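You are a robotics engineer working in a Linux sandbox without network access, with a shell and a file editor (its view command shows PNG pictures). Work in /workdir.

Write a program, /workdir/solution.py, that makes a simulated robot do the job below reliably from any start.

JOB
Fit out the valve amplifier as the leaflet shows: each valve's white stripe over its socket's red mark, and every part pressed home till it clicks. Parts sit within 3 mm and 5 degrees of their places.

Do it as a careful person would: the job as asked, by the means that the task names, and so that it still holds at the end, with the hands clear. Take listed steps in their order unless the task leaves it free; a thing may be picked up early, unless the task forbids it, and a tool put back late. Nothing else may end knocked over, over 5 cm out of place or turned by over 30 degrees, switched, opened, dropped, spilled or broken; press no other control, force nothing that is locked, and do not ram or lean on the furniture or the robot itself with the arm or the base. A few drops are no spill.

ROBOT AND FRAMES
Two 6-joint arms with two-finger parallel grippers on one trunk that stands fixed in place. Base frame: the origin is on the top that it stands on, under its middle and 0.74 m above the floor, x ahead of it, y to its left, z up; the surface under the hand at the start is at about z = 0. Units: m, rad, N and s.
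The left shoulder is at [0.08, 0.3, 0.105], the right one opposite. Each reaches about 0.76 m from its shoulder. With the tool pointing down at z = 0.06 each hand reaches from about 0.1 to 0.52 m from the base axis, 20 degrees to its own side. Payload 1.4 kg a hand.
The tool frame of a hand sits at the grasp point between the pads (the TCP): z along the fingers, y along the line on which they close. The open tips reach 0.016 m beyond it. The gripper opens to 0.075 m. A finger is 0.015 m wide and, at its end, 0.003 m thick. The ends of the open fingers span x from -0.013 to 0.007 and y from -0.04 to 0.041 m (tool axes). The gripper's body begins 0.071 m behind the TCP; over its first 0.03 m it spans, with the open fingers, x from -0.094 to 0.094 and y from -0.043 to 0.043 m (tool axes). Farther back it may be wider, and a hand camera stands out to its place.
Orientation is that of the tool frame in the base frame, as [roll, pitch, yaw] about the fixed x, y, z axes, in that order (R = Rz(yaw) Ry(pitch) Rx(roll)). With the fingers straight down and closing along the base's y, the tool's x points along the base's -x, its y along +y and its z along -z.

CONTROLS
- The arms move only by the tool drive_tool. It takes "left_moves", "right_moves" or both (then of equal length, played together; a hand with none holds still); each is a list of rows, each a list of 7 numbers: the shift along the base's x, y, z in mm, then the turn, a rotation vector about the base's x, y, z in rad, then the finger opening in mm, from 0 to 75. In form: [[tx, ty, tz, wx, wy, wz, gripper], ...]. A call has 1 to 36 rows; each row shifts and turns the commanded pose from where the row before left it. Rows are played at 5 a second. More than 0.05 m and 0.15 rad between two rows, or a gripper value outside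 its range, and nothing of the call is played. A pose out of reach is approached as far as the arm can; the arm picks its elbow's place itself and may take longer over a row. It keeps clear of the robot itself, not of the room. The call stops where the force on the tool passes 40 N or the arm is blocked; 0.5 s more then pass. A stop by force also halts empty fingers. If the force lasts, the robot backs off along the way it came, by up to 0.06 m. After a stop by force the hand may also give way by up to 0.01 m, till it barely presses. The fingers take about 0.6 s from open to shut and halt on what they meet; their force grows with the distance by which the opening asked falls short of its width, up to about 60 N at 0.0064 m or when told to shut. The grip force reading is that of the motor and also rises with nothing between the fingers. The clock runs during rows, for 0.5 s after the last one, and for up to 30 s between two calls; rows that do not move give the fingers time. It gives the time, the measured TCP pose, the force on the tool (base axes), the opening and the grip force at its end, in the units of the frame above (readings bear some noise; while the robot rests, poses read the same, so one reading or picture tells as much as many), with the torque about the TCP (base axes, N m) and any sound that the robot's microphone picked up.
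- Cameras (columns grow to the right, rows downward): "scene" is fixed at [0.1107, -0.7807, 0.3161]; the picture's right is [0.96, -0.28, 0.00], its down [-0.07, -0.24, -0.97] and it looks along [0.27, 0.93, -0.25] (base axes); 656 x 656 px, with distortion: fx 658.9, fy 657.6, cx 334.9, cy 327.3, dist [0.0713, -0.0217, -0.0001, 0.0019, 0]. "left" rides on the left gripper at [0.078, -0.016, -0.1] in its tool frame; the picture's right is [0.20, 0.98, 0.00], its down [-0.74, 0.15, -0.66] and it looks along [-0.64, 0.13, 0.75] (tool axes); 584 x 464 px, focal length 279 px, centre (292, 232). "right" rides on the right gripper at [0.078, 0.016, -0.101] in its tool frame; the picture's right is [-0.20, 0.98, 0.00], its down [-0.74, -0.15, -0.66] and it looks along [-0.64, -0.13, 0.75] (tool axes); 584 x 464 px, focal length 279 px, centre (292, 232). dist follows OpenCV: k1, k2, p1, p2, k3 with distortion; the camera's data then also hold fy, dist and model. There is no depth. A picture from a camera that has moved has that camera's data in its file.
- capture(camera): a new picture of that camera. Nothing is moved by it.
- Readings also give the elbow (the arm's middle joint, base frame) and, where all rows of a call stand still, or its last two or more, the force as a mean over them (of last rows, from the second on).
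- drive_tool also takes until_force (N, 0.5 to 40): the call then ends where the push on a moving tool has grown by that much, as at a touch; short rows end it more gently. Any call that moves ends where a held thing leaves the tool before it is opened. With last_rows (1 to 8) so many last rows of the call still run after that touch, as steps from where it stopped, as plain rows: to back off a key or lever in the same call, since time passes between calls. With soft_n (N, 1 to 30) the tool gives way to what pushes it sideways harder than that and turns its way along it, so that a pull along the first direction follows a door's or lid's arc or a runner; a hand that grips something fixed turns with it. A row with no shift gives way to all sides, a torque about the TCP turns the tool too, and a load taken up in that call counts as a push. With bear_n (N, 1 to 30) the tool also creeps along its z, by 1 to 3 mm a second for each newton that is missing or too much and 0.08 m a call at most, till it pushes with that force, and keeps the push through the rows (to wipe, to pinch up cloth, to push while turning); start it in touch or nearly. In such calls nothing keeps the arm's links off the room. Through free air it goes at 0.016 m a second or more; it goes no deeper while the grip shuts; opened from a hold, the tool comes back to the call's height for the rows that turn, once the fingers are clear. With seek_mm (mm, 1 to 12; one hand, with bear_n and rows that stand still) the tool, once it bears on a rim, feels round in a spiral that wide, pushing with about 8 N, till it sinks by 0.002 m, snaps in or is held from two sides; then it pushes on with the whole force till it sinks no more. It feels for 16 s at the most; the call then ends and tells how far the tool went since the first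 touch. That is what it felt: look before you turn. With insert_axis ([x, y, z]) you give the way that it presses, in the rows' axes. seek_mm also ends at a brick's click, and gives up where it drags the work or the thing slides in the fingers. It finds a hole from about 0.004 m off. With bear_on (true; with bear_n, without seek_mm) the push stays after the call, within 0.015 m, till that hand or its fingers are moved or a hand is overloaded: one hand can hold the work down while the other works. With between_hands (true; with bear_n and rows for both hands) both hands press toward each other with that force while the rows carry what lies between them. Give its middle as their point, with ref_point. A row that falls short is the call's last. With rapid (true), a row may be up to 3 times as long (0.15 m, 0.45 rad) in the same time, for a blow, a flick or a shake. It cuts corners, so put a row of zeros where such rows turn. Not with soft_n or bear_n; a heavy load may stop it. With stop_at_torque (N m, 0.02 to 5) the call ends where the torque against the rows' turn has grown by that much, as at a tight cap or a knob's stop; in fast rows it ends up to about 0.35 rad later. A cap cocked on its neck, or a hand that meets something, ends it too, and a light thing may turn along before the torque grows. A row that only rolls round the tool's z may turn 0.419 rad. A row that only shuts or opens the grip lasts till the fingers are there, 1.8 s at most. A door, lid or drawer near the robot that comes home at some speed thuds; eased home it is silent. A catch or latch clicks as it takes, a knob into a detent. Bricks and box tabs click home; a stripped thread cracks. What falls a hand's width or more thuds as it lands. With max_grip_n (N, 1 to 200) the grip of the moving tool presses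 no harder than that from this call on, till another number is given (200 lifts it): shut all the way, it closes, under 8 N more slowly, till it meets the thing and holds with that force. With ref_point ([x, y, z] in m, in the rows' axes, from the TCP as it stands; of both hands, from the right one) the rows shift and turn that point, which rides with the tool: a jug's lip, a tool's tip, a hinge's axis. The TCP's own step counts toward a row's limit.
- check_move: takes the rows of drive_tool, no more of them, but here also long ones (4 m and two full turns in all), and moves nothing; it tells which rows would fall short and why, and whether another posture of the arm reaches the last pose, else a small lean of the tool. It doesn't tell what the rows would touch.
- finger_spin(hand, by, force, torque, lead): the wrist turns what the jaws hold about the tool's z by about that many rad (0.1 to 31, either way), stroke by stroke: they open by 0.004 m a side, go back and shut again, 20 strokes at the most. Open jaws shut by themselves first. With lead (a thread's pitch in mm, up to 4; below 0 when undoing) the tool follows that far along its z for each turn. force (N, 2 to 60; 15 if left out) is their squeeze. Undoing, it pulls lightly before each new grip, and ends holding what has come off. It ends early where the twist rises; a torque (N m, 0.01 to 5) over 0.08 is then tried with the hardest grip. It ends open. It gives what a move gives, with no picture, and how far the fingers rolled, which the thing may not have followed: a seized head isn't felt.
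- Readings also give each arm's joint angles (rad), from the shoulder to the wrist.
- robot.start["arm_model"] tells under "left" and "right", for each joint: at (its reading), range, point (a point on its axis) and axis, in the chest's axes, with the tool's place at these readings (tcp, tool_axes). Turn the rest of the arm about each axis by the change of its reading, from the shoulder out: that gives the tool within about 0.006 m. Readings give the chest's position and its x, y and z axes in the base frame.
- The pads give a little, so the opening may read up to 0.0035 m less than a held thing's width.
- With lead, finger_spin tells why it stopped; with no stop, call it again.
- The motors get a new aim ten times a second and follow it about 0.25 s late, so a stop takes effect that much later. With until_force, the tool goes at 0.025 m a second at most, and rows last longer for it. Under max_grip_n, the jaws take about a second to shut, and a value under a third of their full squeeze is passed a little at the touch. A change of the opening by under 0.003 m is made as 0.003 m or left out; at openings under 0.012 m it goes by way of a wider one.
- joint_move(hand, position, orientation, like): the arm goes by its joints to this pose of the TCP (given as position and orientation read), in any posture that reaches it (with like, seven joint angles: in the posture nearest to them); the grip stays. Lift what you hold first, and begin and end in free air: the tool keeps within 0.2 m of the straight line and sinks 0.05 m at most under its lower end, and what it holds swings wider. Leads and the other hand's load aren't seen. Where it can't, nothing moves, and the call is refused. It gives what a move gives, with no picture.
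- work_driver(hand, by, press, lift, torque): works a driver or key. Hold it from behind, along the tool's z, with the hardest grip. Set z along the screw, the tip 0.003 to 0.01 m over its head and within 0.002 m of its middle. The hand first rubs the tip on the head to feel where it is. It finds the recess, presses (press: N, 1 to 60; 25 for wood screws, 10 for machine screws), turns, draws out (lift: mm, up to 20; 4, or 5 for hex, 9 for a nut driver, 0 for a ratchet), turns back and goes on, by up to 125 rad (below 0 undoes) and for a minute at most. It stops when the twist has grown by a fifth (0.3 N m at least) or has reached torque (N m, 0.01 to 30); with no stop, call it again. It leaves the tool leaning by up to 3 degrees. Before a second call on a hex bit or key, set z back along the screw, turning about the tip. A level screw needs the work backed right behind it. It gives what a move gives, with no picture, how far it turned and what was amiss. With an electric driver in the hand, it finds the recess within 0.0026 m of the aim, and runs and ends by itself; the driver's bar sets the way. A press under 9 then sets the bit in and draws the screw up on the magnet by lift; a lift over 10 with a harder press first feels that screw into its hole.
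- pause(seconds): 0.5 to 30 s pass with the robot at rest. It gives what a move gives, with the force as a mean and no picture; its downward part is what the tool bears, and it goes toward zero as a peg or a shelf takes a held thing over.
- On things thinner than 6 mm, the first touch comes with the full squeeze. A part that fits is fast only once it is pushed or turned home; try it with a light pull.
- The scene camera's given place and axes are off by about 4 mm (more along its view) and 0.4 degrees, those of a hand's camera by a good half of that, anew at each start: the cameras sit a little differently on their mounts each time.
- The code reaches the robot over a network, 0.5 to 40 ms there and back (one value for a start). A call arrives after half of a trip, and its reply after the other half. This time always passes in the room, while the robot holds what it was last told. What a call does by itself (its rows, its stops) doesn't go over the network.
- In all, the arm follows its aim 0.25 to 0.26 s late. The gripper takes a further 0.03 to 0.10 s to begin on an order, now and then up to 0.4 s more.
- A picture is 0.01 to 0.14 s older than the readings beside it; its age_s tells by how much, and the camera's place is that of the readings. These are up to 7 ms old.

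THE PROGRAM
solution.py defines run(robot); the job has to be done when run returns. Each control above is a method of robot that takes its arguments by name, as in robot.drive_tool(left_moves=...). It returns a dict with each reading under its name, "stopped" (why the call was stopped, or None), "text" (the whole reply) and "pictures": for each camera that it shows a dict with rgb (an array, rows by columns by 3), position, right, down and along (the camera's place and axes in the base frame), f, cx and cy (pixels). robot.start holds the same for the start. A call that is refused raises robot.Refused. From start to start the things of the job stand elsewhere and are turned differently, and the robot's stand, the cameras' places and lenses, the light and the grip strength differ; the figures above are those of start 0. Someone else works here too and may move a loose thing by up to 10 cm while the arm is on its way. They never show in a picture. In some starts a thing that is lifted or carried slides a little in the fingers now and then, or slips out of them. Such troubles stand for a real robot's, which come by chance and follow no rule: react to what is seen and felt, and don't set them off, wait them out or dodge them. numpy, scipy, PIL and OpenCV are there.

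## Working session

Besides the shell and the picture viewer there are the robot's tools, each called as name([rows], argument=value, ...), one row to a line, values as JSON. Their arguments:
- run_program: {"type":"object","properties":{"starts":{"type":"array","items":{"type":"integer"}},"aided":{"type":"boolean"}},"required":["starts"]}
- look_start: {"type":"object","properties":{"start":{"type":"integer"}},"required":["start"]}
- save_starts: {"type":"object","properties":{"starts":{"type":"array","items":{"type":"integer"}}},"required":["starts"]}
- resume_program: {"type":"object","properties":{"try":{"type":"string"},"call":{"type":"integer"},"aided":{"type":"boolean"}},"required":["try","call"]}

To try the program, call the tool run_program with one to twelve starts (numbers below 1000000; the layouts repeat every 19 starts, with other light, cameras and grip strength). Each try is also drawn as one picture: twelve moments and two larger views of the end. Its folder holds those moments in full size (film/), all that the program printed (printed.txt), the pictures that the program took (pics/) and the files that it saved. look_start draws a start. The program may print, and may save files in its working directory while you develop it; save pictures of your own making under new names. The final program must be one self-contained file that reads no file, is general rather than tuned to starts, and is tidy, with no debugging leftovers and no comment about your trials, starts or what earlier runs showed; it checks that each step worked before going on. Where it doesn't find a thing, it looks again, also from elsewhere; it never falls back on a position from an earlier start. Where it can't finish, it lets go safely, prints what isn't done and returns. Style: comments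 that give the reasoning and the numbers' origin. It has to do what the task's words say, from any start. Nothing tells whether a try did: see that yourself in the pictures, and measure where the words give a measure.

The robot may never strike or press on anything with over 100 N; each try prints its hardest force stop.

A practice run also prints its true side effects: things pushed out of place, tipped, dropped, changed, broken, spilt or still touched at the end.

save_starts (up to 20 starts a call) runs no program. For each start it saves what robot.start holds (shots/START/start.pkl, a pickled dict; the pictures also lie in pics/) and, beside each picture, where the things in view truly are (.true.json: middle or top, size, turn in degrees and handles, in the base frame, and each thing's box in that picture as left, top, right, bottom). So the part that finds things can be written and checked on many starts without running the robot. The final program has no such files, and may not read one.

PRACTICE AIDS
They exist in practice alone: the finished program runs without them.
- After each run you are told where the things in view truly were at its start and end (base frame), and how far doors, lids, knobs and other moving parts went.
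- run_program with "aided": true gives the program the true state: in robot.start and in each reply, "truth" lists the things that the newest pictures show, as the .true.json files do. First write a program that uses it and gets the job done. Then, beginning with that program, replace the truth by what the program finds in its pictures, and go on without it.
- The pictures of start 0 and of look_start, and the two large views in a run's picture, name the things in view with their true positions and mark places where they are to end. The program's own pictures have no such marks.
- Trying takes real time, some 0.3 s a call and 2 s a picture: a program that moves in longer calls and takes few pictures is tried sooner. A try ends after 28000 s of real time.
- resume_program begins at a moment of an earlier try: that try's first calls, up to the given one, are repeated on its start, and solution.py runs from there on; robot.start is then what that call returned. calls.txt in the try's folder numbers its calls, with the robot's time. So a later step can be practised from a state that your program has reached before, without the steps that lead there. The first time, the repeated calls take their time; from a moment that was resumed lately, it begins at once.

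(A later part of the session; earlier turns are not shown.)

```bash
cd /workdir && ls runs | grep 046; for s in 240 244; do echo == $s; tail -n 80 runs/046_start$s/log.txt | cut -c1-220; done
```

```text
046_start239
046_start240
046_start241
046_start244
== 240
  see #157 r tray 0.69 56  sur [ 0.2 -0.1  0.3  0.2  0.   0.1] [340.5 391.2   0.2] y88.2 l0.3
  see #140 l tray 0.67 92  sur [-4.8 -5.8 -1.8 -0.2  0.1 -0.2] [ 405.6 -182.    -0.2] y89.7 l0.1
  see #146 l tray 0.63 62  sur [-2.3  0.2 -1.5 -0.  -0.5 -0.2] [ 405.5 -182.7   -0.1] y89.6 l0.2
  see #153 r tray 0.87 84  sur [1.  1.1 0.7 0.2 0.1 0.3] [ 405.6 -182.3    0. ] y89.7 l0.1
  see #155 r tray 0.91 77  sur [ 1.9  0.8 -0.3  0.   0.1  0.4] [ 405.4 -181.9    0. ] y89.9 l0.1
  see #157 r tray 0.88 69  sur [ 0.7  0.7 -0.   0.   0.1  0.3] [ 405.2 -181.7    0. ] y89.9 l0.1
  see #160 l tray 0.76 73  sur [-1.9 -1.  -1.1  0.1 -0.3  0. ] [ 405.1 -182.1    0. ] y90.0 l0.1
== trays tray ['[340.5 391.3   0.2] y88.2 l0.4', '[ 405.1 -182.1    0. ] y90.0 l0.1']
== trays washing basket []
===== balance knob t=688
  #161 l 11 [146.7  46.2 199.3] F [0.8 0.2 0.2] w0.0 
  #163 l 18 [146.4  44.5 199.5] F [ 1.5  0.8 -0.6] w0.0 
== relay spots 16 [200. -50. 200. -80. 140. -80. 170. -80.]
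== TROUBLE ('no hand gets at the fallen balance knob',) ['run', 'fit_part', 'stand_up']
  #165 l 16 [274.4 397.9 273.3] F [ 0.4 -0.7 -0.5] w0.0 
  #166 l 13 [178.  123.6 200. ] F [0.3 0.  0.5] w0.0 
  see #167 l amplifier 0.71 472  sur [ 1.1  0.6  1.   0.2 -0.1 -0. ] [269.7 203.7   0.2] y178.1 l0.1 | T [281. 202.   0.] 178.0 0
  #168 l 10 [213.6 318.3 196.7] F [ 0.9 -0.4  0.8] w0.0 
  see #169 l amplifier 0.71 378  sur [-0.2 -0.6  0.5 -0.1 -0.1  0.2] [269.7 203.8   0.2] y178.1 l0.1 | T [281. 202.   0.] 178.0 0
  evid brass  2 0.93 [259. 301.   2.] way 0 rival 0.44 [[0.276, 0.303, 0.01]]
  #170 l 7 [271.1 268.2 196.9] F [-1.8  0.1 -3.2] w0.0 
  see #171 l amplifier 0.81 291  sur [-0.1 -0.2 -0.2 -0.  -0.   0. ] [269.7 203.8   0.2] y178.1 l0.1 | T [281. 202.   0.] 178.0 0
  evid brass  3 1.40 [259. 304.   2.] way 0 rival 0.59 [[0.276, 0.303, 0.01]]
  #172 l 9 [332.9 259.4 195.2] F [-1.3  0.7 -1.6] w0.0 
  see #173 l amplifier 0.75 126  sur [-0.4 -0.3 -0.5  0.2  0.2 -0.1] [269.7 203.8   0.2] y178.1 l0.1 | T [281. 202.   0.] 178.0 0
  evid brass  4 1.76 [259. 304.   2.] way 0 rival 0.55 [[0.276, 0.303, 0.01]]
  see #171 l brass kno 0.84 33  sur [ 5.2 -0.2 -2.  -4.5 -1.1 -0.1] [262.7 303.3   1.1] y0.0 l4.8 | T [276. 303.   0.] 62.0 180
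  see #173 l brass kno 0.72 25  sur [ 1.2  1.3 -1.3  1.1 -0.1 -0. ] [263.7 304.1   0.1] y0.0 l4.1 | T [276. 303.   0.] 62.0 180
  see #169 l brass kno 0.85 53  sur [ 2.6  1.4 -2.8  3.  -1.5 -0.1] [264.1 305.3  -1. ] y0.1 l2.5 | T [276. 303.   0.] 62.0 180
  see #167 l brass kno 0.75 25  sur [ 1.5  1.2 -0.3  0.6 -0.2 -0. ] [264.2 305.4  -1. ] y0.1 l2.4 | T [276. 303.   0.] 62.0 180
  #174 l 18 [310.1 405.  196.2] F [ 1.6 -1.2  0.7] w0.0 
  see #175 l amplifier 0.72 403  sur [ 0.8 -0.6  0.1  0.  -0.1 -0. ] [269.2 203.6   0.2] y178.2 l0.1 | T [281. 202.   0.] 178.0 0
  see #175 l brass kno 0.73 46  sur [ 0.6 -1.7 -1.4 -0.5 -0.3 -0. ] [264.3 305.   -0.5] y0.1 l2.7 | T [276. 303.   0.] 62.0 180
  #176 l 11 [227.3 427.1 196.9] F [-0.3  0.5 -0.4] w0.0 
  see #177 l amplifier 0.77 161  sur [ 0.9 -0.5  1.2  0.2 -0.  -0.3] [269.2 203.7   0.2] y178.2 l0.1 | T [281. 202.   0.] 178.0 0
  see #177 l brass kno 0.75 47  sur [ 2.2 -0.8 -3.3  0.6 -0.  -0. ] [264.4 305.1  -0.5] y0.1 l2.6 | T [276. 303.   0.] 62.0 180
  hole #167 0.72 [ 0. -0. -1.]
  hole #169 0.84 [ 0. -0. -1.]
  hole #171 0.88 [ 0. -0. -1.]
  hole #173 0.86 [ 0. -0. -1.]
  hole #175 0.85 [ 0. -0. -1.]
  hole #177 0.83 [ 0. -0. -1.]
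== lie [263.6 305.4  19.5] y-43.5 l177.4 T 180
  evid silver 6 0.02 [433. 367.   2.] way 0 rival 0.01 
  #178 l 7 [272.3 400.2 271.3] F [-0.3  0.8 -2.1] w0.0 
  #179 r 19 [ 111.8 -159.4  198.7] F [0.6 0.7 0.7] w0.0 
  see #180 r amplifier 0.90 99  sur [-0.9  1.2 -0.1 -0.1  0.1 -0. ] [269.2 203.6   0.2] y178.2 l0.1 | T [281. 202.   0.] 178.0 0
  evid silver 7 0.20 [ 103. -143.    2.] way 0 rival 0.02 
  #181 r 8 [  19.6 -105.3  195.9] F [ 0.5 -0.9 -0.4] w0.0 
  see #182 r amplifier 0.75 66  sur [ 0.8  0.2  0.6 -0.1  0.   0. ] [269.2 203.6   0.2] y178.2 l0.1 | T [281. 202.   0.] 178.0 0
  evid silver 8 0.38 [ 103. -143.    2.] way 0 rival 0.02 
  see #180 r silver kn 0.83 64  sur [ 3.8  0.  -5.6 -0.8 -0.3 -0. ] [ 105.7 -142.8   -0.2] y0.0 l0.1 | T [ 117. -145.    0.] -79.0 0
  see #182 r silver kn 0.75 58  sur [ 0.9 -1.8 -1.7 -0.2 -0.1  0. ] [ 105.9 -144.4   -0.8] y0.0 l0.1 | T [ 117. -145.    0.] -79.0 0
  see #167 l silver kn 0.44 3 BAD sur [-0.5  0.9 -1.2  0.1  0.  -0. ] [ 105.9 -144.4   -0.8] y0.0 l0.1 | T [ 117. -145.    0.] -79.0 0
  #183 r 10 [166.4   7.2 198. ] F [-0.3 -0.1  0.1] w0.0 
  #185 r 18 [ 278.4 -403.6  268.7] F [ 0.4 -0.1 -0.5] w0.0 
  #186 l 20 [ 75.8 -25.2 206.6] F [-0.4  1.7 -1. ] w0.0 
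  see #167 l tray 0.62 43  sur [ 0.7 -0.   0.1 -0.   0.   0.2] [340.9 391.2   0. ] y88.2 l0.0
  see #169 l tray 0.79 114  sur [-0.   0.7 -0.3  0.1  0.3  0. ] [340.5 391.4  -0. ] y88.2 l0.1
  see #171 l tray 0.66 89  sur [ 0.2  0.6 -0.3  0.1  0.5  0. ] [340.2 391.7   0. ] y88.2 l0.2
  see #173 l tray 0.65 89  sur [-1.2 -0.1  0.2  0.1  0.2 -0. ] [340.2 391.4   0.1] y88.2 l0.3
  see #175 l tray 0.79 75  sur [-0.3  1.2  0.2  0.   0.   0.1] [339.9 391.4   0.1] y88.2 l0.3
  see #177 l tray 0.82 100  sur [-1.   0.1  0.8  0.1 -0.1 -0.2] [339.9 391.2   0.2] y88.2 l0.3
  see #180 r tray 0.73 13  sur [-0.4 -3.3 -0.6 -0.1  0.1 -0.1] [340.1 391.2   0.2] y88.2 l0.3
  see #184 r tray 0.70 54  sur [ 0.6 -0.8  0.6  0.1 -0.   0.1] [340.2 391.2   0.2] y88.2 l0.3
  see #167 l tray 0.63 89  sur [-6.9 -1.2 -3.5 -0.1  0.1 -0.4] [ 405.8 -183.6   -0.3] y89.6 l0.1
  see #175 l tray 0.62 61  sur [-2.3  0.9 -2.2 -0.  -0.6 -0.3] [ 405.5 -184.3   -0.3] y89.5 l0.1
  see #180 r tray 0.87 82  sur [2.8 1.7 1.2 0.1 0.2 0.5] [ 405.3 -183.    -0. ] y89.7 l0.1
  see #182 r tray 0.93 40  sur [ 2.1  1.2 -0.3 -0.  -0.1  0.3] [ 405.1 -182.5   -0.1] y89.8 l0.1
  see #184 r tray 0.88 69  sur [ 0.7  0.1  0.5 -0.  -0.1  0.5] [ 404.9 -182.4    0. ] y89.9 l0.1
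  see #187 l tray 0.76 70  sur [-0.1 -0.7 -1.8  0.1 -0.4  0.1] [ 404.8 -182.3   -0.1] y89.9 l0.2
== trays tray ['[340.1 391.3   0.2] y88.2 l0.3', '[ 404.8 -182.3   -0.1] y89.9 l0.2']
== trays washing basket []
===== balance knob t=814
  #188 l 11 [146.9  46.9 198.5] F [-0.3 -0.3  1.3] w0.0 
  #190 l 24 [277.1 400.  270.5] F [ 0.2 -0.8 -1.2] w0.0 
  #191 r 21 [215.4 -81.7 198.4] F [-1.5 -1.2 -2.9] w0.0 
== relay spots 16 [200. -80. 170. -80. 140. -80. 140. -50.]
== TROUBLE ('no hand gets at the fallen balance knob',) ['run', 'fit_part', 'stand_up']
== cpu 470 396
== 244
  see #479 r amplifier 0.51 22 BAD sur [ 0.1 -0.  -0.   0.  -0.  -0. ] [342.8  37.3  -0. ] y-34.7 l0.1 | T [348.  42.   0.] -34.0 0
  evid silver 3 1.30 [112. 145.   2.] way 0 rival 0.35 [[0.12, 0.152, 0.01]]
  #480 r 13 [ 62.4  29.  198.3] F [ 0.2 -1.9 -1.8] w0.0 
  see #481 r amplifier 0.78 525  sur [ 0.  -0.6  0.3  0.   0.1  0. ] [342.8  37.3  -0. ] y-34.7 l0.1 | T [348.  42.   0.] -34.0 0
  evid silver 4 1.98 [112. 145.   2.] way 0 rival 0.34 [[0.12, 0.152, 0.01]]
  see #476 l silver kn 0.77 60  sur [ 4.4  3.6 -4.5  1.7 -1.1  0. ] [115.2 148.   -1.3] y-0.0 l1.9 | T [120. 152.   0.] -175.0 0
  see #479 r silver kn 0.57 44  sur [ 0.1  1.   0.7  0.3  0.3 -0. ] [115.2 148.4  -0.9] y0.0 l1.9 | T [120. 152.   0.] -175.0 0
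  see #481 r silver kn 0.49 38  sur [ 0.1  0.6  0.7  0.1  0.2 -0. ] [115.2 148.8  -0.2] y0.0 l2.0 | T [120. 152.   0.] -175.0 0
  #482 r 10 [237.6 -23.3 196.7] F [-0.8  0.  -0.4] w0.0 
  see #483 r amplifier 0.85 613  sur [-0.1 -0.8  0.9 -0.   0.1 -0.1] [342.7  37.3  -0. ] y-34.7 l0.1 | T [348.  42.   0.] -34.0 0
  see #483 r silver kn 0.53 41  sur [ 0.4  0.6 -0.3  0.3  0.5 -0. ] [115.5 149.2  -0.7] y0.0 l2.1 | T [120. 152.   0.] -175.0 0
  #484 r 11 [154.2  15.9 196.8] F [ 0.4 -0.8 -0.4] w0.0 
  see #485 r amplifier 0.80 470  sur [ 0.4 -0.5  0.9  0.1  0.   0. ] [342.7  37.3  -0. ] y-34.6 l0.1 | T [348.  42.   0.] -34.0 0
  see #485 r silver kn 0.58 45  sur [-0.4 -0.2  0.4 -0.3  0.3  0. ] [115.4 149.2  -0.7] y0.0 l1.9 | T [120. 152.   0.] -175.0 0
  hole #476 -0.84 [ 0.  0. -1.]
  hole #479 -0.62 [ 0.  0. -1.]
  hole #481 -0.47 [ 0.  0. -1.]
  hole #483 -0.46 [ 0.  0. -1.]
  hole #485 -0.72 [ 0.  0. -1.]
== lie [115.4 149.2  -0.7] y0.0 l1.9 T 0
  #486 r 9 [ 59.9 -88.3 197. ] F [ 1.   1.  -1.1] w0.0 
  see #474 l tray 0.77 49  sur [ 1.3 -0.5  0.3 -0.1 -0.1  0.5] [355.8 270.3   0. ] y94.5 l0.0
  see #479 r tray 0.77 60  sur [-1.2  0.2 -0.3  0.1 -0.1 -0.2] [355.5 269.8   0. ] y94.4 l0.0
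  see #481 r tray 0.72 41  sur [ 0.6 -0.8 -0.3 -0.1  0.3 -0.2] [355.7 270.   -0. ] y94.4 l0.0
  see #483 r tray 0.77 62  sur [-1.2  0.9  1.1  0.1 -0.  -0.1] [355.3 269.6   0.1] y94.3 l0.0
  see #485 r tray 0.78 72  sur [ 0.4 -0.8 -0.2 -0.   0.   0. ] [355.5 269.7   0.1] y94.3 l0.0
  see #487 r tray 0.85 38  sur [ 0.6 -0.  -0.9  0.   0.2 -0. ] [355.4 269.7   0.1] y94.3 l0.1
  see #474 l tray 0.72 88  sur [ 0.5  1.3  0.2 -0.1 -0.  -0.4] [ 344.2 -215.5    0. ] y95.7 l0.0
  see #476 l tray 0.56 53 BAD sur [-7.2 -3.2 -3.5 -0.7 -1.3 -0.6] [ 344.2 -215.5    0. ] y95.7 l0.0
  see #485 r tray 0.76 47  sur [-0.9 -0.2  0.5 -0.1  0.1 -0. ] [ 344.3 -215.8    0. ] y95.6 l0.0
  see #487 r tray 0.88 69  sur [ 1.3  0.6  0.2 -0.  -0.   0.3] [ 344. -215.    0.] y95.8 l0.1
== trays tray ['[355.7 269.6   0. ] y94.3 l0.1', '[ 344. -215.    0.] y95.8 l0.1']
== trays washing basket []
===== volume knob t=1541
== take left cost 2.9 tilt 0 heading 250 put 240
  #488 r 17 [ 272.9 -396.4  273.6] F [-1.   1.7 -4.1] w0.0 
  #489 l 25 [123.1 152.1  73. ] F [ 1.5 -2.3  1.1] w45.2 
  #490 l 3 [121.5 151.6  53.5] F [ 1.7 -0.1  0.3] w45.2 
  see #491 l silver kn 0.62 48  sur [-0.5  2.2  2.  -0.5  0.6 -0. ] [115.  150.6   0.6] y0.0 l1.4 | T [120. 152.   0.] -175.0 0
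  #492 l 2 [120.7 154.1  44.6] F [0.2 0.1 0.2] w45.2 
  #493 l 3 [121.2 153.4  30.5] F [-0.8  0.   0.6] w45.2 
  see #494 l silver kn 0.71 55  sur [ 0.2 -0.4 -0.3 -0.2  0.6  0. ] [115.  150.5   0.5] y0.0 l1.3 | T [120. 152.   0.] -175.0 0
  #495 l 2 [120.6 153.5  21.2] F [-0.8 -0.3  0.1] w45.2 
  #496 l 2 [120.6 153.5  21.1] F [ 0.2 -0.1  0.8] w30.8 
  #497 l 4 [121.3 154.3  47.8] F [ 0.1 -0.1 -1.1] w30.8 
  see #498 l silver kn 0.71 55  sur [ 0.3 -0.4 -0.5 -1.3 -0.2 -0. ] rel [-287.9   20.   -22.6] y34.6 l0.8 T [-286.5   19.7  -23. ] y-141 l2
  #499 l 3 [121.5 154.   66.4] F [ 1.1  0.2 -1.1] w30.8 
  #500 l 13 [345.4 -25.3 108.1] F [-0.7  0.9 -1.2] w30.8 
  #501 r 18 [124.4 -59.9 215.8] F [ 1.  -0.6 -0.8] w0.0 
  see #502 l amplifier 0.81 380  sur [-0.2  0.7  1.3  0.1 -0.3  0.1] [342.6  37.2  -0. ] y-34.6 l0.1 | T [348.  42.   0.] -34.0 0
  see #502 l brass kno 0.94 59  sur [-0.3 -0.1  0.5  0.4 -0.5 -0. ] [281.   11.5  49. ] y-24.1 l0.3 | T [286.  16.  49.] 174.0 0
  see #502 l silver kn 0.75 58  sur [-0.  -0.7 -0.7  0.2 -0.3  0. ] rel [-0.5 -4.7 38.3] y-10.0 l0.3 T [-1.  -4.8 38. ] y174 l2
  see #503 r amplifier 0.75 444  sur [-0.5  0.4  0.5  0.1  0.2  0.2] [342.6  37.2   0. ] y-34.6 l0.1 | T [348.  42.   0.] -34.0 0
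  see #503 r brass kno 0.91 57  sur [ 2.4  2.3 -2.2 -0.1 -0.1 -0. ] [281.   11.6  49. ] y-24.1 l0.3 | T [286.  16.  49.] 174.0 0
  see #503 r silver kn 0.79 38  sur [ 0.6  1.7  0.1 -0.5 -0.   0. ] rel [-0.4 -4.2 38.9] y-10.0 l0.2 T [-1.  -4.8 38. ] y174 l2
  #504 l 3 [345.  -25.   90.6] F [ 0.3 -0.5  0.3] w30.8 
  #505 l 2 [345.6 -24.8  90.6] F [ 0.6 -1.7  0.1] w30.8 
  #506 l 2 [344.9 -23.1  87.4] F [-0.7  0.9  0.1] w30.8 
  #507 l 2 [344.8 -23.2  87.5] F [-0.2 -0.4 -0.4] w30.8 
  #508 l 2 [346.4 -24.2  87.6] F [ 0.6 -2.1 -0.5] w30.8 
  #509 l 2 [346.5 -23.3  85.1] F [ 0.3 -0.7 -0.5] w30.8 
  see #510 l amplifier 0.78 337  sur [ 0.2  0.4  0.9  0.  -0.2  0.1] [342.7  37.2  -0. ] y-34.6 l0.1 | T [348.  42.   0.] -34.0 0
  see #510 l brass kno 0.90 56  sur [-0.6 -0.4 -0.5  0.2 -0.6  0. ] [281.   11.6  49. ] y-24.1 l0.6 | T [286.  16.  49.] 174.0 0
  see #510 l silver kn 0.71 55  sur [ 0.  -0.4 -0.7  0.3 -0.3  0. ] rel [-0.7 -1.5 15.8] y-9.9 l0.3 T [-1.9 -1.8 15. ] y174 l2
  see #511 r amplifier 0.77 398  sur [ 0.1 -1.   0.4  0.   0.2 -0. ] [342.7  37.2  -0. ] y-34.6 l0.1 | T [348.  42.   0.] -34.0 0
  see #511 r brass kno 0.89 55  sur [ 3.1  2.3 -2.5 -0.1  0.  -0. ] [281.   11.6  49. ] y-24.1 l0.5 | T [286.  16.  49.] 174.0 0
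  see #511 r silver kn 0.87 37  sur [ 0.4  0.3  0.2 -0.2 -0.4  0. ] rel [-0.6 -1.4 16. ] y-9.9 l0.2 T [-1.9 -1.8 15. ] y174 l2
  #512 l 10 [348.  -22.9  80.1] F [ 0.8 -0.5  0.7] w30.8 
  #513 l 6 [346.8 -22.7  70.5] F [-1.   1.4  2. ] w30.8 
  #514 l 5 [346.9 -22.6  68.4] F [-0.8  0.1 11.6] w30.8 
   in [-1.  -0.4 -0.5] y-10.1 l0.8 depth 12.5
  #515 l 5 [346.4 -23.   66.9] F [ 0.  -0.5 14.6] w30.8 {'heard': 'snap'}
  #516 l 9 [348.2 -22.6  69.5] F [-0.1 -1.1  0.5] w30.8 
  #517 l 3 [347.6 -22.9  68.9] F [-2.8  3.9 -2.1] w30.8 
  #518 l 2 [347.3 -23.3  69.1] F [ 0.3 -0.4 -0.2] w39.6 
  #519 l 4 [348.5 -22.2  94.9] F [-1.2 -0.2 -0.7] w39.6 
  #520 l 3 [348.2 -22.7 119.2] F [-3.3  4.6 -2.2] w39.6 
  #521 l 31 [264.1 399.9 265.9] F [ 1.4 -1.5  1.8] w39.6 
  #522 r 16 [ 272.1 -393.7  273.1] F [-0.2 -0.6 -1.2] w0.0 
== cpu 659 409
```

```bash
cd /workdir && cat src/l_task.py src/n_job.py
```

```text
# ---------------------------------------------------------------- taking and putting down

def heading_of(tool):
    return math.atan2(-tool[0, 1], tool[1, 1])


def footing(kind, place):
    """The upright pose on the ground below the middle of a part, which may have fallen over."""
    middle = kind.height / 2 * abs(place[2, 2]) + kind.widest * length(place[:2, 2])
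    return upright(*apply(place, kind.height / 2 * MM * UP) - middle * MM * UP, heading_of(place))


def in_hand_spread(thing, shift, turn):
    """Deviations in tool axes, about the TCP. The turns are those of a part 100 mm tall: a short
    one has less of a lever to be turned by, and its pictures could not tell a turn from a shift."""
    tool = inverse(thing.own.value)
    return spread_of(np.array(shift), np.array(turn) * max(0.25, thing.kind.height / 100), tool[:3, 3], tool[:3, :3])


def measure_load(cell, picture):
    """A part slides between the pads, mostly downward, and turns about the line they close on."""
    thing = picture.arm.load
    slide = in_hand_spread(thing, (1.5, 0.3, 1.5), (1.5, 6, 1.5)) + spread_of(3, 0, axes=np.diag([0, 0, 1]))
    return cell.measure(picture, thing, slide, FAINT)


def check_hold(arm, step):
    if inverse(arm.load.own.value)[2, 3] - step.grip > step.leeway:
        raise Trouble(f"the {step.name} has slid in the fingers")


def take(cell, thing, step, grasp, lift=30 * MM):
    arm, step.grasp = grasp.arm, grasp

    def hold(height):
        foot = footing(thing.kind, thing.place())
        return pose(foot[:3, 3] + (step.grip + height) * UP, tool_turn(yaw_of(foot) + grasp.heading, grasp.tilt))

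    def come_down(height, within=3 * MM):
        if not arm.settle(hold(height), np.zeros(3), within):
            arm.rise(above - height + 20 * MM)
            raise Trouble(f"the hand has met something beside the {step.name}")

    def check():
        picture = Shot(cell, arm)
        if not cell.measure(picture, thing, SHOVE, FAINT).good:
            raise Trouble(f"the {thing.kind.name} is not where it was")
        return picture
    park(cell, cell.other(arm))
    above = hover_height(cell, footing(thing.kind, thing.place()), step)
    travel(cell, arm, hold(above), step.opening)
    picture = check()
    for other in cell.loose():
        if other is not thing:
            cell.measure(picture, other)
    come_down(above - 10 * MM)
    come_down(8 * MM)
    check()
    come_down(0, 1.2 * MM)
    own, thing.home = inverse(arm.place()) @ thing.place(), thing.place()
    arm.fingers(0)
    if not arm.grips(thing.kind):
        arm.fingers(step.opening)
        raise Trouble(f"the fingers missed the {thing.kind.name}")
    # The pads centre the part between them.
    own[1, 3] -= apply(own, step.grip * UP)[1]
    thing.bearer, thing.own.value, arm.load = arm, own, thing
    cell.belief.reset(thing.own, own, in_hand_spread(thing, (1.5, 0.6, 1.5), (2.5, 2.5, 1.0)))
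    arm.go(raised(arm.place(), lift))
    if not measure_load(cell, Shot(cell, arm)).good:
        raise Trouble(f"the {step.name} does not show where the hand had it")
    check_hold(arm, step)


def let_go(arm, step):
    arm.unload()
    arm.fingers(step.release)


def put_down(cell, arm, step, place):
    """Sets the part, which is right above a place, down there till it bears, and lets go."""
    thing = arm.load
    arm.settle(raised(place, 3 * MM) @ inverse(thing.own.value), thing.own.value[:3, 3], 1.2 * MM)
    start = arm.chain.tool(arm.read)
    for _ in range(3):
        arm.push(start, 4.0, 4)
    arm.ease_off(start)
    let_go(arm, step)
    arm.rise(step.exit)


def carry_to(cell, arm, step, place):
    hold = inverse(arm.load.own.value)
    travel(cell, arm, raised(place, 30 * MM) @ hold)
    measure_load(cell, Shot(cell, arm))
    put_down(cell, arm, step, place)


def put_back(cell, arm, step):
    """Returns the part in the hand to where it stood, turned as it suits the arm best."""
    thing = arm.load
    places = [thing.home @ upright(0, 0, 0, yaw) for yaw in HEADINGS[0]]
    costs = hold_costs(cell, arm, places @ inverse(thing.own.value), 40 * MM, step, [thing])
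    arm.rise(20 * MM)
    park(cell, cell.other(arm))
    carry_to(cell, arm, step, places[np.argmin(costs)])


def twist(cell, valve, step, angle, grasp):
    """Turns a valve on its stand, lifted so little that its pins stay in the ring."""
    take(cell, valve, step, grasp, lift=4 * MM)
    count = math.ceil(abs(angle) / (30 * DEG))
    for done in range(1, count + 1):
        place = valve.home @ upright(0, 0, 0, angle * done / count)
        grasp.arm.go(raised(place, 4 * MM) @ inverse(valve.own.value))
    put_down(cell, grasp.arm, step, place)
    cell.measure(Shot(cell, grasp.arm), valve, SHOVE)


def bare_spots(cell):
    """Places between the arms where a picture shows a plain surface, the plainest first."""
    spots = area_of((0.11, -0.2), (0.35, 0.2), 0.03).reshape(-1, 3)
    for solid in Room.POST[:1] + [solid for thing in cell.things for solid in thing.solids()]:
        spots = spots[solid.distance(spots + 0.01 * UP) > 0.055]
    disc = area_of((-0.04, -0.04), (0.04, 0.04), 0.005).reshape(-1, 3)
    points = spots[:, None] + disc[length(disc) < 0.042]
    search, roughness = Search(cell), np.full(len(spots), np.inf)
    for _ in range(2):
        picture = search.look_at(spots)
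        pixels = picture.pixels(apply(inverse(picture.camera()), points))
        colours = picture.sample(pixels)
        hues = colours / (colours.sum(-1, keepdims=True) + 30)
        rough = colours.std(1).mean(-1) / (colours.mean((1, 2)) + 10) + 10 * hues.std(1).mean(-1)
        roughness = np.where(picture.shows(pixels).all(1), np.minimum(rough, roughness), roughness)
    return spots[[i for i in np.argsort(roughness)[:16] if roughness[i] < 0.2]]


def relay(cell, thing, step, picks, seats):
    """Sets a part down where an arm that can seat it has a better hold of it."""
    ways = []
    for spot in map(pose, bare_spots(cell)):
        there = {arm: pick_costs(cell, arm, thing, step, spot) for arm in cell.arms}
        onward = min(Grasp(arm, there[arm], seats[arm], False).cost for arm in cell.arms)
        for arm in cell.arms:
            grasp = Grasp(arm, picks[arm], there[arm], False)
            ways.append((grasp.cost + onward + 0.02 * len(ways), grasp, spot))
    cost, grasp, spot = min(ways, key=lambda way: way[0], default=(np.inf, None, None))
    if np.isfinite(cost):
        take(cell, thing, step, grasp)
        carry_to(cell, grasp.arm, step, spot @ upright(0, 0, 0, grasp.put_heading - grasp.heading))
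        cell.measure(Shot(cell, grasp.arm), thing, SHOVE)


def stand_up(cell, knob, step):
    """Turns a knob that has fallen over back about the line that the fingers close on, and sets it
    down on a bare spot. The hand tilts by some 65 degrees at most, but the knob drops the rest of
    the way on to its nearest face. One that is upside down gets on its side first."""
    foot, ways = footing(knob.kind, knob.place()), []
    x, y, z = knob.place()[:3, 2] @ foot[:3, :3]
    lean = np.arctan2(x * np.cos(HEADINGS) + y * np.sin(HEADINGS), z)
    askew = ((y * np.cos(HEADINGS) - x * np.sin(HEADINGS)) / 0.15) ** 2
    picks = {arm: pick_costs(cell, arm, knob, step, foot) + askew for arm in cell.arms}
    for spot in bare_spots(cell):
        for arm in cell.arms:
            puts = np.pad(pick_costs(cell, arm, knob, step, pose(spot)), ((15, 15), (0, 0)), constant_values=np.inf)
            for row, turn in enumerate(np.arange(-15, 16) * (TILTS[1, 0] - TILTS[0, 0])):
                left = np.abs(wrap(lean - turn)) / (5 * DEG)
                ways.append((Grasp(arm, picks[arm] + left, puts[row:row + len(TILTS)], False), spot, turn))
    grasp, spot, turn = min(ways, key=lambda way: way[0].cost)
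    if not np.isfinite(grasp.cost):
        raise Trouble(f"no hand gets at the fallen {step.name}")
    take(cell, knob, step, grasp)
    cell.fallen[knob.kind] = spot
    turned = pose(turn=tool_turn(grasp.put_heading, grasp.tilt + turn)) @ knob.own.value
    carry_to(cell, grasp.arm, step, pose(spot - footing(knob.kind, turned)[:3, 3]) @ turned)


# ---------------------------------------------------------------- the job

def wake(cell):
    """Lifts the hands out from among the parts, and measures where their cameras sit."""
    for arm in cell.arms:
        here = arm.place()[:3, 3]
        # The wrist can't keep the fingers plumb that high up, so they swing outward on the way.
        arm.go(pose([*here[:2], 0.24], tool_turn(bearing(arm, here), 32 * DEG)), pace=25 * MM)
    for arm in cell.arms:
        park(cell, arm)
        if not cell.find_fingers(arm):
            arm.go(arm.parking @ upright(0, 0, 0, 40 * DEG * arm.sign))
            cell.find_fingers(arm)
            arm.go(arm.parking)


def choose(cell, step):
    """The part for a step and the best way to hold it, turned or set elsewhere first if need be."""
    for last in (False, False, True):
        ways = []
        things = [thing for thing in cell.loose() if thing.kind is step.kind]
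        for thing in [thing for thing in things if step.over_seat(cell, thing)] or things:
            picks = {arm: pick_costs(cell, arm, thing, step, thing.place()) for arm in cell.arms}
            seats = {arm: seat_costs(cell, arm, thing, step) for arm in cell.arms}
            ways += [(Grasp(arm, picks[arm], seats[arm], step.keyed), thing, picks, seats) for arm in cell.arms]
        # Of two alike parts the nearer one comes first, since it stands in the way of the other.
        grasp, thing, picks, seats = min(ways, key=lambda way: min(way[0].cost, 99) + 3 * way[1].place()[0, 3])
        if step.keyed:
            cost, angle, turning = min((way for arm in cell.arms for way in twists(arm, picks[arm], seats[arm], step)),
                                       key=lambda way: way[0])
        else:
            cost = min(costs.min() for costs in seats.values()) + 0.5
        if last or grasp.cost <= cost + 1.5 or step.over_seat(cell, thing):
            break
        if step.keyed:
            twist(cell, thing, step, angle, turning)
        else:
            relay(cell, thing, step, picks, seats)
    if not np.isfinite(grasp.cost):
        step.grip, step.spare = step.grip + step.spare, 0.0
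        raise Trouble(f"no hand can bring the {step.name} to its place")
    return thing, grasp


def fit_part(cell, step):
    if step.grasp:
        step.failed.append(step.grasp)
    for thing in cell.loose():
        if thing.kind is step.kind and thing.kind in cell.fallen and length(thing.place()[:3, 2] - UP) > 8 * DEG:
            stand_up(cell, thing, step)
            raise Trouble(f"the {step.name} had fallen over and has been turned back")
    thing, grasp = choose(cell, step)
    take(cell, thing, step, grasp)
    Seating(cell, grasp.arm, step, grasp.put_heading).run()


def empty_hands(cell, step):
    for arm in cell.arms:
        if arm.load:
            put_back(cell, arm, step)


def give_up(cell, step):
    """Frees the hands. A part that can't be put back is lowered till it bears on something."""
    with suppress(Trouble):
        empty_hands(cell, step)
    for arm in cell.arms:
        if arm.load:
            ways_down = np.arange(0, arm.load.place()[2, 3] + 10 * MM, 4 * MM)
            with suppress(Trouble):
                arm.play(arm.aims_for([raised(arm.place(), -way) for way in ways_down]), until_force=8)
        if arm.load:
            let_go(arm, step)
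            with suppress(Trouble):
                arm.rise(step.exit)


def run(robot):
    cell, steps = Cell(robot), leaflet()
    for _ in range(14):
        try:
            if not cell.amplifier:
                wake(cell)
            empty_hands(cell, steps[0])
            survey(cell, steps)
            for step in steps:
                fit_part(cell, step)
        except Trouble as trouble:
            print(f"Looking again, since {trouble}.")
        steps = [step for step in steps if not step.done]
        if not steps:
            break
    else:
        give_up(cell, steps[0])
    for arm in cell.arms * 2:
        with suppress(Trouble):
            park(cell, arm)
    print("Not done: " + ", ".join(step.name for step in steps) if steps else "All parts have clicked home.")
    if cell.popped:
        print("A fitted part was heard to pop loose again, so it may not be home.")
```

```bash
cd /workdir && cat src/k_search.py
```

```text
# ---------------------------------------------------------------- looking for things

def area_of(low, high, pitch):
    x, y = np.meshgrid(*(np.arange(a, b + pitch / 2, pitch) for a, b in zip(low, high)), indexing="ij")
    return np.stack([x, y, np.zeros_like(x)], -1)


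# The part of the table that the hands reach, and the part that both of them reach.
TABLE, MIDDLE = ((-0.14, -0.5), (0.62, 0.52)), ((0.14, -0.22), (0.5, 0.32))
# A thing that was shoved by about this much is still made out at a glance.
SHOVE = spread_of(np.array([8, 8, 0.5]), np.array([0.2, 0.2, 6]))


def within_reach(cell):
    """Points all over the table, but for those too near an arm's foot or too far from it."""
    points = area_of(*TABLE, 0.04).reshape(-1, 3)
    out = np.min([length(points - arm.base) for arm in cell.arms], 0)
    return points[(0.08 < out) & (out < 0.52)]


def attitude_of(kind, yaw):
    """A part's pose over the spot below its middle: on its side at a yaw, or with none, standing."""
    if yaw is None:
        return np.eye(4)
    return upright(0, 0, kind.widest * MM, yaw) @ pose(turn=turn_by([0, 90 * DEG, 0])) @ pose(-kind.height / 2 * MM * UP)


def lookouts(arm):
    """Tool poses all round an arm's foot, high enough to pass over what stands on the table."""
    around, out, turn, tilt = (grid.ravel() for grid in np.meshgrid(
        arm.sign * np.arange(-120, 41, 16) * DEG, [0.14, 0.2, 0.26, 0.32], np.arange(-90, 91, 30) * DEG,
        np.array([-22, -8, 6, 20]) * DEG))
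    return poses(arm.base + np.c_[out * np.cos(around), out * np.sin(around), np.full(len(out), 0.195)],
                 tool_turn(around + turn, tilt))


def scan(cell, picture, maps, kind, grid, attitude, thing=None, block=16):
    """Scores a kind's outline at each point of a grid: the share on edges, and the share in view."""
    out = np.zeros((2, *grid.shape[:2]))
    back = inverse(picture.camera())
    for i in range(0, grid.shape[0], block):
        for k in range(0, grid.shape[1], block):
            points = grid[i:i + block, k:k + block]
            some = apply(back, points[::5, ::5] + 0.02 * UP)
            if not (picture.shows(picture.pixels(some)) & (length(some) < 0.6)).any():
                continue
            # Within a block the outline hardly changes, so that of its middle is shifted about.
            middle = points.mean((0, 1))
            place = pose(middle) @ attitude
            eye = inverse(back @ place)[:3, 3]
            table, whole = cell.outline(kind, place, picture.neighbour, thing)(eye), Outline(eye)
            kind.draw(whole)
            thin = 1 + len(table) // 130
            shifts = (points - middle).reshape(-1, 3) @ back[:3, :3].T
            scores = np.reshape(maps.score(table[::thin], back @ place, shifts), (2, *points.shape[:2]))
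            out[:, i:i + block, k:k + block] = scores * thin / whole.table()[:, 9].sum()
    return out


def amplifier_in(cell, picture):
    """The amplifier's pose on the table and in the camera's frame, if the picture shows it well.

    The two may disagree, since the camera may still be degrees off.
    """
    grid, yaws, maps = area_of(*MIDDLE, 8 * MM), np.arange(0, 360, 6) * DEG, EdgeMaps(picture, 4)
    scans = [scan(cell, picture, maps, AMPLIFIER, grid, upright(0, 0, 0, yaw), cell.amplifier) for yaw in yaws]
    found, in_sight = np.swapaxes(scans, 0, 1)
    scores, fits = found / (in_sight + 0.3), []
    for _ in range(4):
        turn, i, k = np.unravel_index(np.argmax(scores), scores.shape)
        place = upright(*grid[i, k], yaws[turn])
        outline = cell.outline(AMPLIFIER, place, picture.neighbour, cell.amplifier)
        fits.append((search_outline(picture, outline, inverse(picture.camera()) @ place, spread_of(10, 3)), place))
        scores[(np.abs(wrap(yaws - yaws[turn])) < 0.4)[:, None, None] & (length(grid - grid[i, k]) < 0.04)] = 0
    # The amplifier's outline turned by half a turn has a share of up to 0.56.
    fit, place = max(fits, key=lambda pair: pair[0].found * pair[0].share)
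    return (place, fit.place) if fit.share > 0.63 and fit.found > 150 else None


def walls_in(picture, kind, grid, ways):
    """For each way that it may face and each point, what a picture says for a tray's wall there."""
    maps, camera, out = EdgeMaps(picture, 3), picture.camera(), []
    eye = camera[:3, 3]
    for way in ways:
        facing = (eye - grid) @ way > 0
        points = grid + np.where(facing, kind.FOOT, kind.height)[..., None] * MM * UP
        normals = np.cross(points - eye, np.cross(UP, way)) @ camera[:3, :3]
        found, shows = maps.at(apply(inverse(camera), points), normals, tuple(kind.colour))
        out.append((found - 0.2 * shows) * np.minimum(0.35 / length(points - eye), 1) ** 2)
    return np.array(out)


def stripe_in(cell, picture, valve):
    """How far a valve's white stripe stands out in a picture (about 1 if clearly), and its yaw."""
    kind, camera = valve.kind, picture.camera()
    outline = cell.outline(kind, valve.place(), picture.neighbour, valve)
    fit = search_outline(picture, outline, inverse(camera) @ valve.place(), spread_of(3, np.array([0.7, 0.7, 0.1])))
    angles = np.arange(0, 360, 2) * DEG
    out = np.c_[np.sin(angles), -np.cos(angles), np.zeros(len(angles))]
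    points = MM * (kind.radius * out[:, None] + np.linspace(3, kind.base - 3, 7)[:, None] * UP)
    pixels = picture.pixels(apply(fit.place, points))
    others = [screen.moved(thing.place()) for thing in cell.things if thing is not valve
              for screen in thing.kind.screens]
    clear = ~hidden(others, camera[:3, 3], apply(valve.place(), points[:, 3])) & picture.shows(pixels).all(1)
    clear &= out @ unit(inverse(fit.place)[:3, 3]) > 0.25
    # White is bright in all three colours, and the stripe is 14 degrees wide and runs all the way up.
    white = np.quantile(picture.sample(pixels).min(-1), 0.25, axis=1)
    beside = np.maximum(np.roll(white, 9), np.roll(white, -9))
    contrast = (white - beside) / (beside + 30) * clear * np.roll(clear, 9) * np.roll(clear, -9) * fit.holds(PLAIN)
    best = np.argmax(contrast)
    weights = np.maximum(contrast - contrast[best] / 2, 0) * (out @ out[best] > 0.9) + 1e-9
    return contrast[best], yaw_of(valve.place()) + np.angle(weights @ np.exp(1j * angles))


def hole_in(cell, picture, knob, place):
    """What a picture says for a dark hole in the underside of a knob at this place (-1 to 1)."""
    kind, back = knob.kind, inverse(picture.camera())
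    outline = cell.outline(kind, place, picture.neighbour, knob)
    fit = search_outline(picture, outline, back @ place, spread_of(2, 1))
    ring = np.array([about_z(angle * DEG)[:, 0] for angle in range(0, 360, 30)])
    pixels = picture.pixels(apply(fit.place, np.multiply.outer([0.5 * kind.holes[0], kind.widest - 3], ring) * MM))
    hole, face = np.median(picture.sample(pixels).mean(-1), 1)
    facing = -unit(inverse(fit.place)[:3, 3])[2]
    if facing < 0.3 or not fit.holds(PLAIN) or not picture.shows(pixels).all():
        return 0.0
    return facing * np.clip((face - hole) / (face + 10) / 0.15 - 1, -1, 1)


class Search:
    """The pictures taken since the parts last moved, and what they show."""

    def __init__(self, cell):
        self.cell, self.pictures, self.scans = cell, [], {}
        self.grid = area_of(*TABLE, 3 * MM)

    def look_at(self, points, weights=1.0, arms=None, faces=None):
        """Takes a picture from a new side, of as many as can be of the points least seen so far.

        Points on a wall have faces, the ways from which they can be seen.
        """
        cell, points = self.cell, points.reshape(-1, 3)

        def clarity(arm, camera, screens):
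            """How well each point shows from a camera pose: 1 up to 0.3 m, 0 out of sight."""
            seen = apply(inverse(camera), points)
            shows = arm.blank.shows(arm.blank.pixels(seen), 15) & ~hidden(screens, camera[:3, 3], points)
            if faces is not None:
                shows &= (faces * unit(camera[:3, 3] - points)).sum(1) > 0.35
            return shows * np.minimum(0.3 / length(seen), 1) ** 3
        screens = [screen.moved(thing.place()) for thing in cell.things for screen in thing.kind.screens]
        need = weights * np.ones(len(points))
        for picture in self.pictures:
            need *= 0.25 ** clarity(picture.arm, picture.camera(), screens)
        eyes = np.reshape([picture.camera()[:3, 3] for picture in self.pictures], (-1, 3))

        def worth(view, screens=()):
            arm, tool = view
            camera = tool @ arm.lens.value
            return need @ clarity(arm, camera, screens) * length(eyes - camera[:3, 3]).min(initial=0.1)
        views = []
        for arm in arms or cell.arms:
            tools = lookouts(arm)
            joints, slack = arm.solve(tools)
            free = np.flatnonzero(slack > 0.12)
            free = free[Room(cell, arm, 0.0, postures=cell.other(arm).parked).gap(joints[free]) > 18 * MM]
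            views += [(arm, tool) for tool in tools[free]]
        arm, tool = max(sorted(views, key=worth)[-60:], key=lambda view: worth(view, screens))
        park(cell, cell.other(arm))
        travel(cell, arm, tool, opening=0.0)
        self.pictures.append(Shot(cell, arm))
        return self.pictures[-1]

    def sight(self, picture):
        """Learns from the amplifier, if it shows where it is expected or elsewhere."""
        cell = self.cell
        if cell.amplifier and cell.measure(picture, cell.amplifier, SHOVE, SURE).good:
            return True
        found = amplifier_in(cell, picture)
        if found is None:
            return False
        spread = spread_of(np.array([20, 20, 0.3]), np.array([0.1, 0.1, 6]))
        if not cell.amplifier:
            cell.amplifier = cell.add(AMPLIFIER, found[0], spread)
        elif picture.arm.calibrations:
            cell.belief.reset(cell.amplifier.own, found[0], spread)
        return cell.measure(picture, cell.amplifier, least=SURE, start=found[1]).good

    def amplifier(self):
        """Finds the amplifier, and sees to it that each arm has been calibrated by two views of it."""
        cell, arms = self.cell, self.cell.arms
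        deck = area_of((-0.11, -0.08), (0.11, 0.08), 0.04) + AMPLIFIER.DECK * MM * UP
        for _ in range(14):
            points = apply(cell.amplifier.place(), deck) if cell.amplifier else area_of(*MIDDLE, 0.04) + 0.05 * UP
            picture = self.look_at(points, arms=arms)
            if self.sight(picture):
                picture.arm.calibrations += 1
                arms = [arm for arm in (picture.arm, cell.other(picture.arm)) if arm.calibrations < 2][:1]
                if not arms:
                    return
        raise Trouble("the amplifier is not to be seen")

    def spots(self, kind):
        """Where a kind may rest. A knob that has fallen may also be on the amplifier's deck."""
        grid = self.grid + kind.stands * MM * UP
        if kind in self.cell.fallen:
            grid[self.cell.amplifier.solids()[0].distance(grid + 0.02 * UP) < 0, 2] = AMPLIFIER.DECK * MM
        return grid

    def evidence(self, kind, yaw=None):
        """For each spot, what all pictures together say for a kind standing there, or lying at a yaw."""
        cell, grid, total = self.cell, self.spots(kind), 0.0
        # On its side a grey knob shows too few edges to be held to the usual measure.
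        chance = kind.chance / (2 if kind in cell.fallen else 1)
        for picture in self.pictures:
            if (kind, yaw, picture) not in self.scans:
                found, in_sight = scan(cell, picture, EdgeMaps(picture, 2), kind, grid, attitude_of(kind, yaw))
                # The pictures may disagree by some millimetres.
                excess = cv2.dilate(found - chance * in_sight, np.ones((5, 5)))
                nearness = np.minimum(0.35 / length(grid - picture.camera()[:3, 3]), 1)
                self.scans[kind, yaw, picture] = excess * nearness ** 2
            total = total + self.scans[kind, yaw, picture]
        robot = Room.POST[:1] + [arm.plinth for arm in cell.arms]
        for solid in robot + [solid for thing in cell.things for solid in thing.solids()]:
            total[solid.distance(grid + 0.012 * UP) < (kind.widest - 4) * MM] = 0
        total = cv2.blur(total, (3, 3))
        if kind in KNOBS:
            # An empty stand looks much like a knob, but at least as much like itself.
            total[cv2.dilate(self.evidence(STAND), np.ones((11, 11))) > 0.7 * total] = 0
        return total

    def part(self, kind):
        """Looks till one more part of a kind stands out, closer where there may be one."""
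        cell, table = self.cell, within_reach(self.cell)
        # The parts came in sets, so one is likelier near the others.
        likely = 1 + 4 * sum(np.exp(-(length(table - thing.place()[:3, 3]) / 0.14) ** 2) for thing in cell.loose())
        for looks in range(20):
            evidence = self.evidence(kind)
            best = np.unravel_index(np.argmax(evidence), evidence.shape)
            spot = self.spots(kind)[best]
            rival = evidence[length(self.grid - self.grid[best]) > 0.04].max()
            # Other things gather up to 0.15, a grey part on a grey table sometimes no more. After
            # some further looks it is enough that nothing else comes near.
            if evidence[best] > 0.3 or looks >= 4 and evidence[best] > max(0.1, 2.5 * rival):
                break
            picture = self.look_at(np.vstack([table, spot + kind.height * MM / 2 * UP]),
                                   np.r_[likely * np.ones(len(table)), 2000 * max(evidence[best] - 0.07, 0)])
            cell.measure(picture, cell.amplifier, least=SURE)
        else:
            raise Trouble(f"no {kind.name} is to be seen")
        keyed = isinstance(kind, Valve)
        thing = cell.add(kind, pose(spot), spread_of(np.array([5, 5, 0.4 if keyed else 2]), 0.2))
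        for picture in sorted(self.pictures, key=lambda picture: -self.scans[kind, None, picture][best])[:3]:
            cell.measure(picture, thing)
        if keyed:
            cell.add(STAND, raised(thing.place(), -STAND.height * MM), spread_of(3, 0.2))

    def fallen_knob(self, kind):
        """Finds a knob that has left the hand, however it has come to rest."""
        cell, table, grid = self.cell, within_reach(self.cell), self.spots(kind)
        yaws, spot = [None, *np.arange(0, 180, 20) * DEG], cell.fallen[kind] * [1, 1, 0]

        def near(points):
            """Most come to rest within a hand's width, but one on its side may roll on."""
            return np.exp(-(length((points - cell.fallen[kind])[..., :2]) / 0.2) ** 2)
        for looks in range(14):
            picture = self.look_at(np.vstack([table, spot + 0.01 * UP]), np.r_[0.03 + near(table) ** 2, 15])
            cell.measure(picture, cell.amplifier, least=SURE)
            evidence = np.array([self.evidence(kind, yaw) for yaw in yaws]) * (1 + near(grid))
            spot = grid[np.unravel_index(np.argmax(evidence), evidence.shape)[1:]]
            if looks >= 2 and evidence.max() > max(1.0, 2 * evidence[:, length(grid - spot) > 0.04].max()):
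                break
        else:
            raise Trouble(f"no {kind.name} is to be seen")
        views = [picture for picture in self.pictures
                 if picture.shows(picture.pixels(apply(inverse(picture.camera()), spot + 0.01 * UP)))]
        views = sorted(views, key=lambda picture: length(picture.camera()[:3, 3] - spot))[:4]
        spread = spread_of(4, np.array([12, 12, 0.2]), kind.height / 2 * MM * UP)

        def merit(place):
            fits = [search_outline(picture, cell.outline(kind, place, picture.neighbour),
                                   inverse(picture.camera()) @ place, spread / 3) for picture in views]
            return sum(fit.found - PLAIN * fit.expected for fit in fits)
        knob = cell.add(kind, max((pose(spot) @ attitude_of(kind, yaw) for yaw in yaws), key=merit), spread)
        for picture in views:
            cell.measure(picture, knob)
        self.underside(knob)

    def underside(self, knob):
        """Tells the two ends of a fallen knob apart: only its underside has a hole."""
        cell, middle = self.cell, knob.kind.height / 2 * MM * UP
        ends = np.array([np.eye(4), nudge([*2 * middle, 0, math.pi, 0])])
        for _ in range(2):
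            places = knob.place() @ ends
            picture = self.look_at(places[:, :3, 3], faces=-places[:, :3, 2])
            cell.measure(picture, cell.amplifier, least=SURE)
            cell.measure(picture, knob)
        place = max(knob.place() @ ends, key=lambda place: sum(hole_in(cell, picture, knob, place)
                                                               for picture in self.pictures))
        cell.belief.reset(knob.own, place, spread_of(2, np.array([2, 2, 0.2]), middle))

    def trays(self, kind, spots):
        """Adds the trays of a kind that the pictures show round about these spots."""
        cell, pitch, yaws = self.cell, 5.0, np.arange(0, 180, 2) * DEG
        grid = area_of(spots.min(0)[:2] - 0.45, spots.max(0)[:2] + 0.45, pitch * MM)
        ways = [about_z(angle * DEG)[:, 0] for angle in range(0, 360, 15)]
        walls = sum(walls_in(picture, kind, grid, ways) for picture in self.pictures)
        scores = np.zeros((len(yaws), *grid.shape[:2]))
        for score, yaw in zip(scores, yaws):
            for quarter, (_, ends) in enumerate(kind.sides()):
                line, ends = np.zeros((81, 81)), np.rint(40 + ends @ about_z(-yaw)[:2, :2] / pitch).astype(int)
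                cv2.line(line, *map(tuple, ends[:, ::-1].tolist()), 1.0)
                score += cv2.filter2D(walls[round(yaw / DEG / 15 + 6 * quarter) % 24], -1, line)
        spread = spread_of(np.array([6, 6, 1]), np.array([0.3, 0.3, 2]))
        for _ in range(5):
            turn, i, k = np.unravel_index(np.argmax(scores), scores.shape)
            place = upright(*grid[i, k], yaws[turn])
            inside = apply(place, MM * (area_of(-kind.half / 2, kind.half / 2, 10) + kind.height * UP))
            tints, fits = [], []
            for picture in self.pictures:
                back = inverse(picture.camera())
                pixels = picture.pixels(apply(back, inside))
                colours = picture.sample(pixels)[picture.shows(pixels)]
                tints += list(colours @ kind.filling / (colours.mean(-1) + 10))
                outline = cell.outline(kind, place, picture.neighbour)
                fits.append(search_outline(picture, outline, back @ place, spread, 1))
            # Other straight edges may pass for the walls, but what lies between those is grey.
            there = np.median(tints + [0]) > 0.22 and sum(fit.found - 0.55 * fit.expected for fit in fits) > 5
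            scores[:, length(grid - grid[i, k]) < (0.3 if there else 0.07)] = 0
            if there:
                tray = cell.add(kind, place, spread)
                for picture in self.pictures:
                    cell.measure(picture, tray, least=SURE)

    def on_seat(self, step, thing):
        """Whether a part that has left the hand over its seat stands there, though not home."""
        cell, found, expected = self.cell, 0.0, 1.0
        place = cell.amplifier.place() @ raised(step.seat, step.mouth / 2)
        spread = spread_of(np.array([1.5, 1.5, step.mouth / 2 / MM]), np.array([1.5, 1.5, 4]))
        cell.belief.reset(thing.own, place, spread)
        for _ in range(3):
            picture = self.look_at(apply(place, thing.kind.height * MM * UP))
            cell.measure(picture, cell.amplifier, least=SURE)
            fit = cell.measure(picture, thing, least=0.5)
            found, expected = found + fit.found, expected + fit.expected
        if found < 0.5 * expected:
            cell.things.remove(thing)
        return thing in cell.things

    def stripe(self, valve):
        """Finds a valve's yaw. A gleam may pass for the stripe in one picture, but not in two. One
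        clear sighting has to do where the hands get no second view of that side."""
        cell, sightings = self.cell, {}
        around = np.arange(0, 360, 15) * DEG
        faces = np.c_[np.sin(around), -np.cos(around), np.zeros(len(around))]
        points = valve.place()[:3, 3] + MM * (valve.kind.radius * faces + 6 * UP)
        for looks in range(10):
            for picture in self.pictures:
                if picture not in sightings:
                    sightings[picture] = stripe_in(cell, picture, valve)
            contrast, yaws = np.array(list(sightings.values())).T
            agree = np.abs(wrap(yaws[:, None] - yaws)) < 10 * DEG
            votes = agree @ np.clip(contrast - 0.2, 0, 0.5)
            if votes.max() > (0.7 if looks < 5 else 0.48):
                chosen = agree[np.argmax(votes)] & (contrast > 0.2)
                yaw = np.angle(contrast[chosen] @ np.exp(1j * yaws[chosen]))
                valve.own.value = upright(*valve.place()[:3, 3], yaw)
                cell.belief.reset(valve.own, valve.own.value, spread_of(np.array([2, 2, 0.4]), np.array([0.2, 0.2, 4])))
                for picture in np.array(list(sightings))[chosen]:
                    cell.measure(picture, valve)
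                return
            likely = np.abs(wrap(around - yaws[np.argmax(votes)])) < 20 * DEG
            self.look_at(points, 1 + 100 * votes.max() * likely, faces=faces)
        raise Trouble(f"the stripe of a {valve.kind.name} is not to be seen")


def survey(cell, steps):
    """Finds the amplifier and the parts for these steps, whatever was believed before."""
    for arm in cell.arms:
        park(cell, arm)
    strays = [thing for thing in cell.loose() if steps[0].over_seat(cell, thing)]
    # Stands that are empty stay where they are; the others are found again with their valves.
    stands = [stand for stand in cell.things if stand.kind is STAND and
              all(length((stand.place() - thing.place())[:2, 3]) > 30 * MM for thing in cell.loose())]
    cell.things = [thing for thing in cell.things if thing is cell.amplifier or thing.bearer] + strays + stands
    search = Search(cell)
    search.amplifier()
    strays = [thing for thing in strays if search.on_seat(steps[0], thing)]
    for kind in PARTS:
        for step in steps[len(strays):]:
            if step.kind is kind:
                (search.fallen_knob if kind in cell.fallen else search.part)(kind)
    for thing in cell.loose():
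        if isinstance(thing.kind, Valve) and thing not in strays:
            search.stripe(thing)
    # Only for a knob does the hand go so low that a tray's rim or the basket may be in its way.
    spots = np.array([thing.place()[:3, 3] for thing in cell.loose() if thing.kind in KNOBS])
    for spot in spots:
        search.look_at(spot + area_of((-0.12, -0.12), (0.12, 0.12), 0.04))
    for kind in (TRAY, BASKET):
        search.trays(kind, spots)
```

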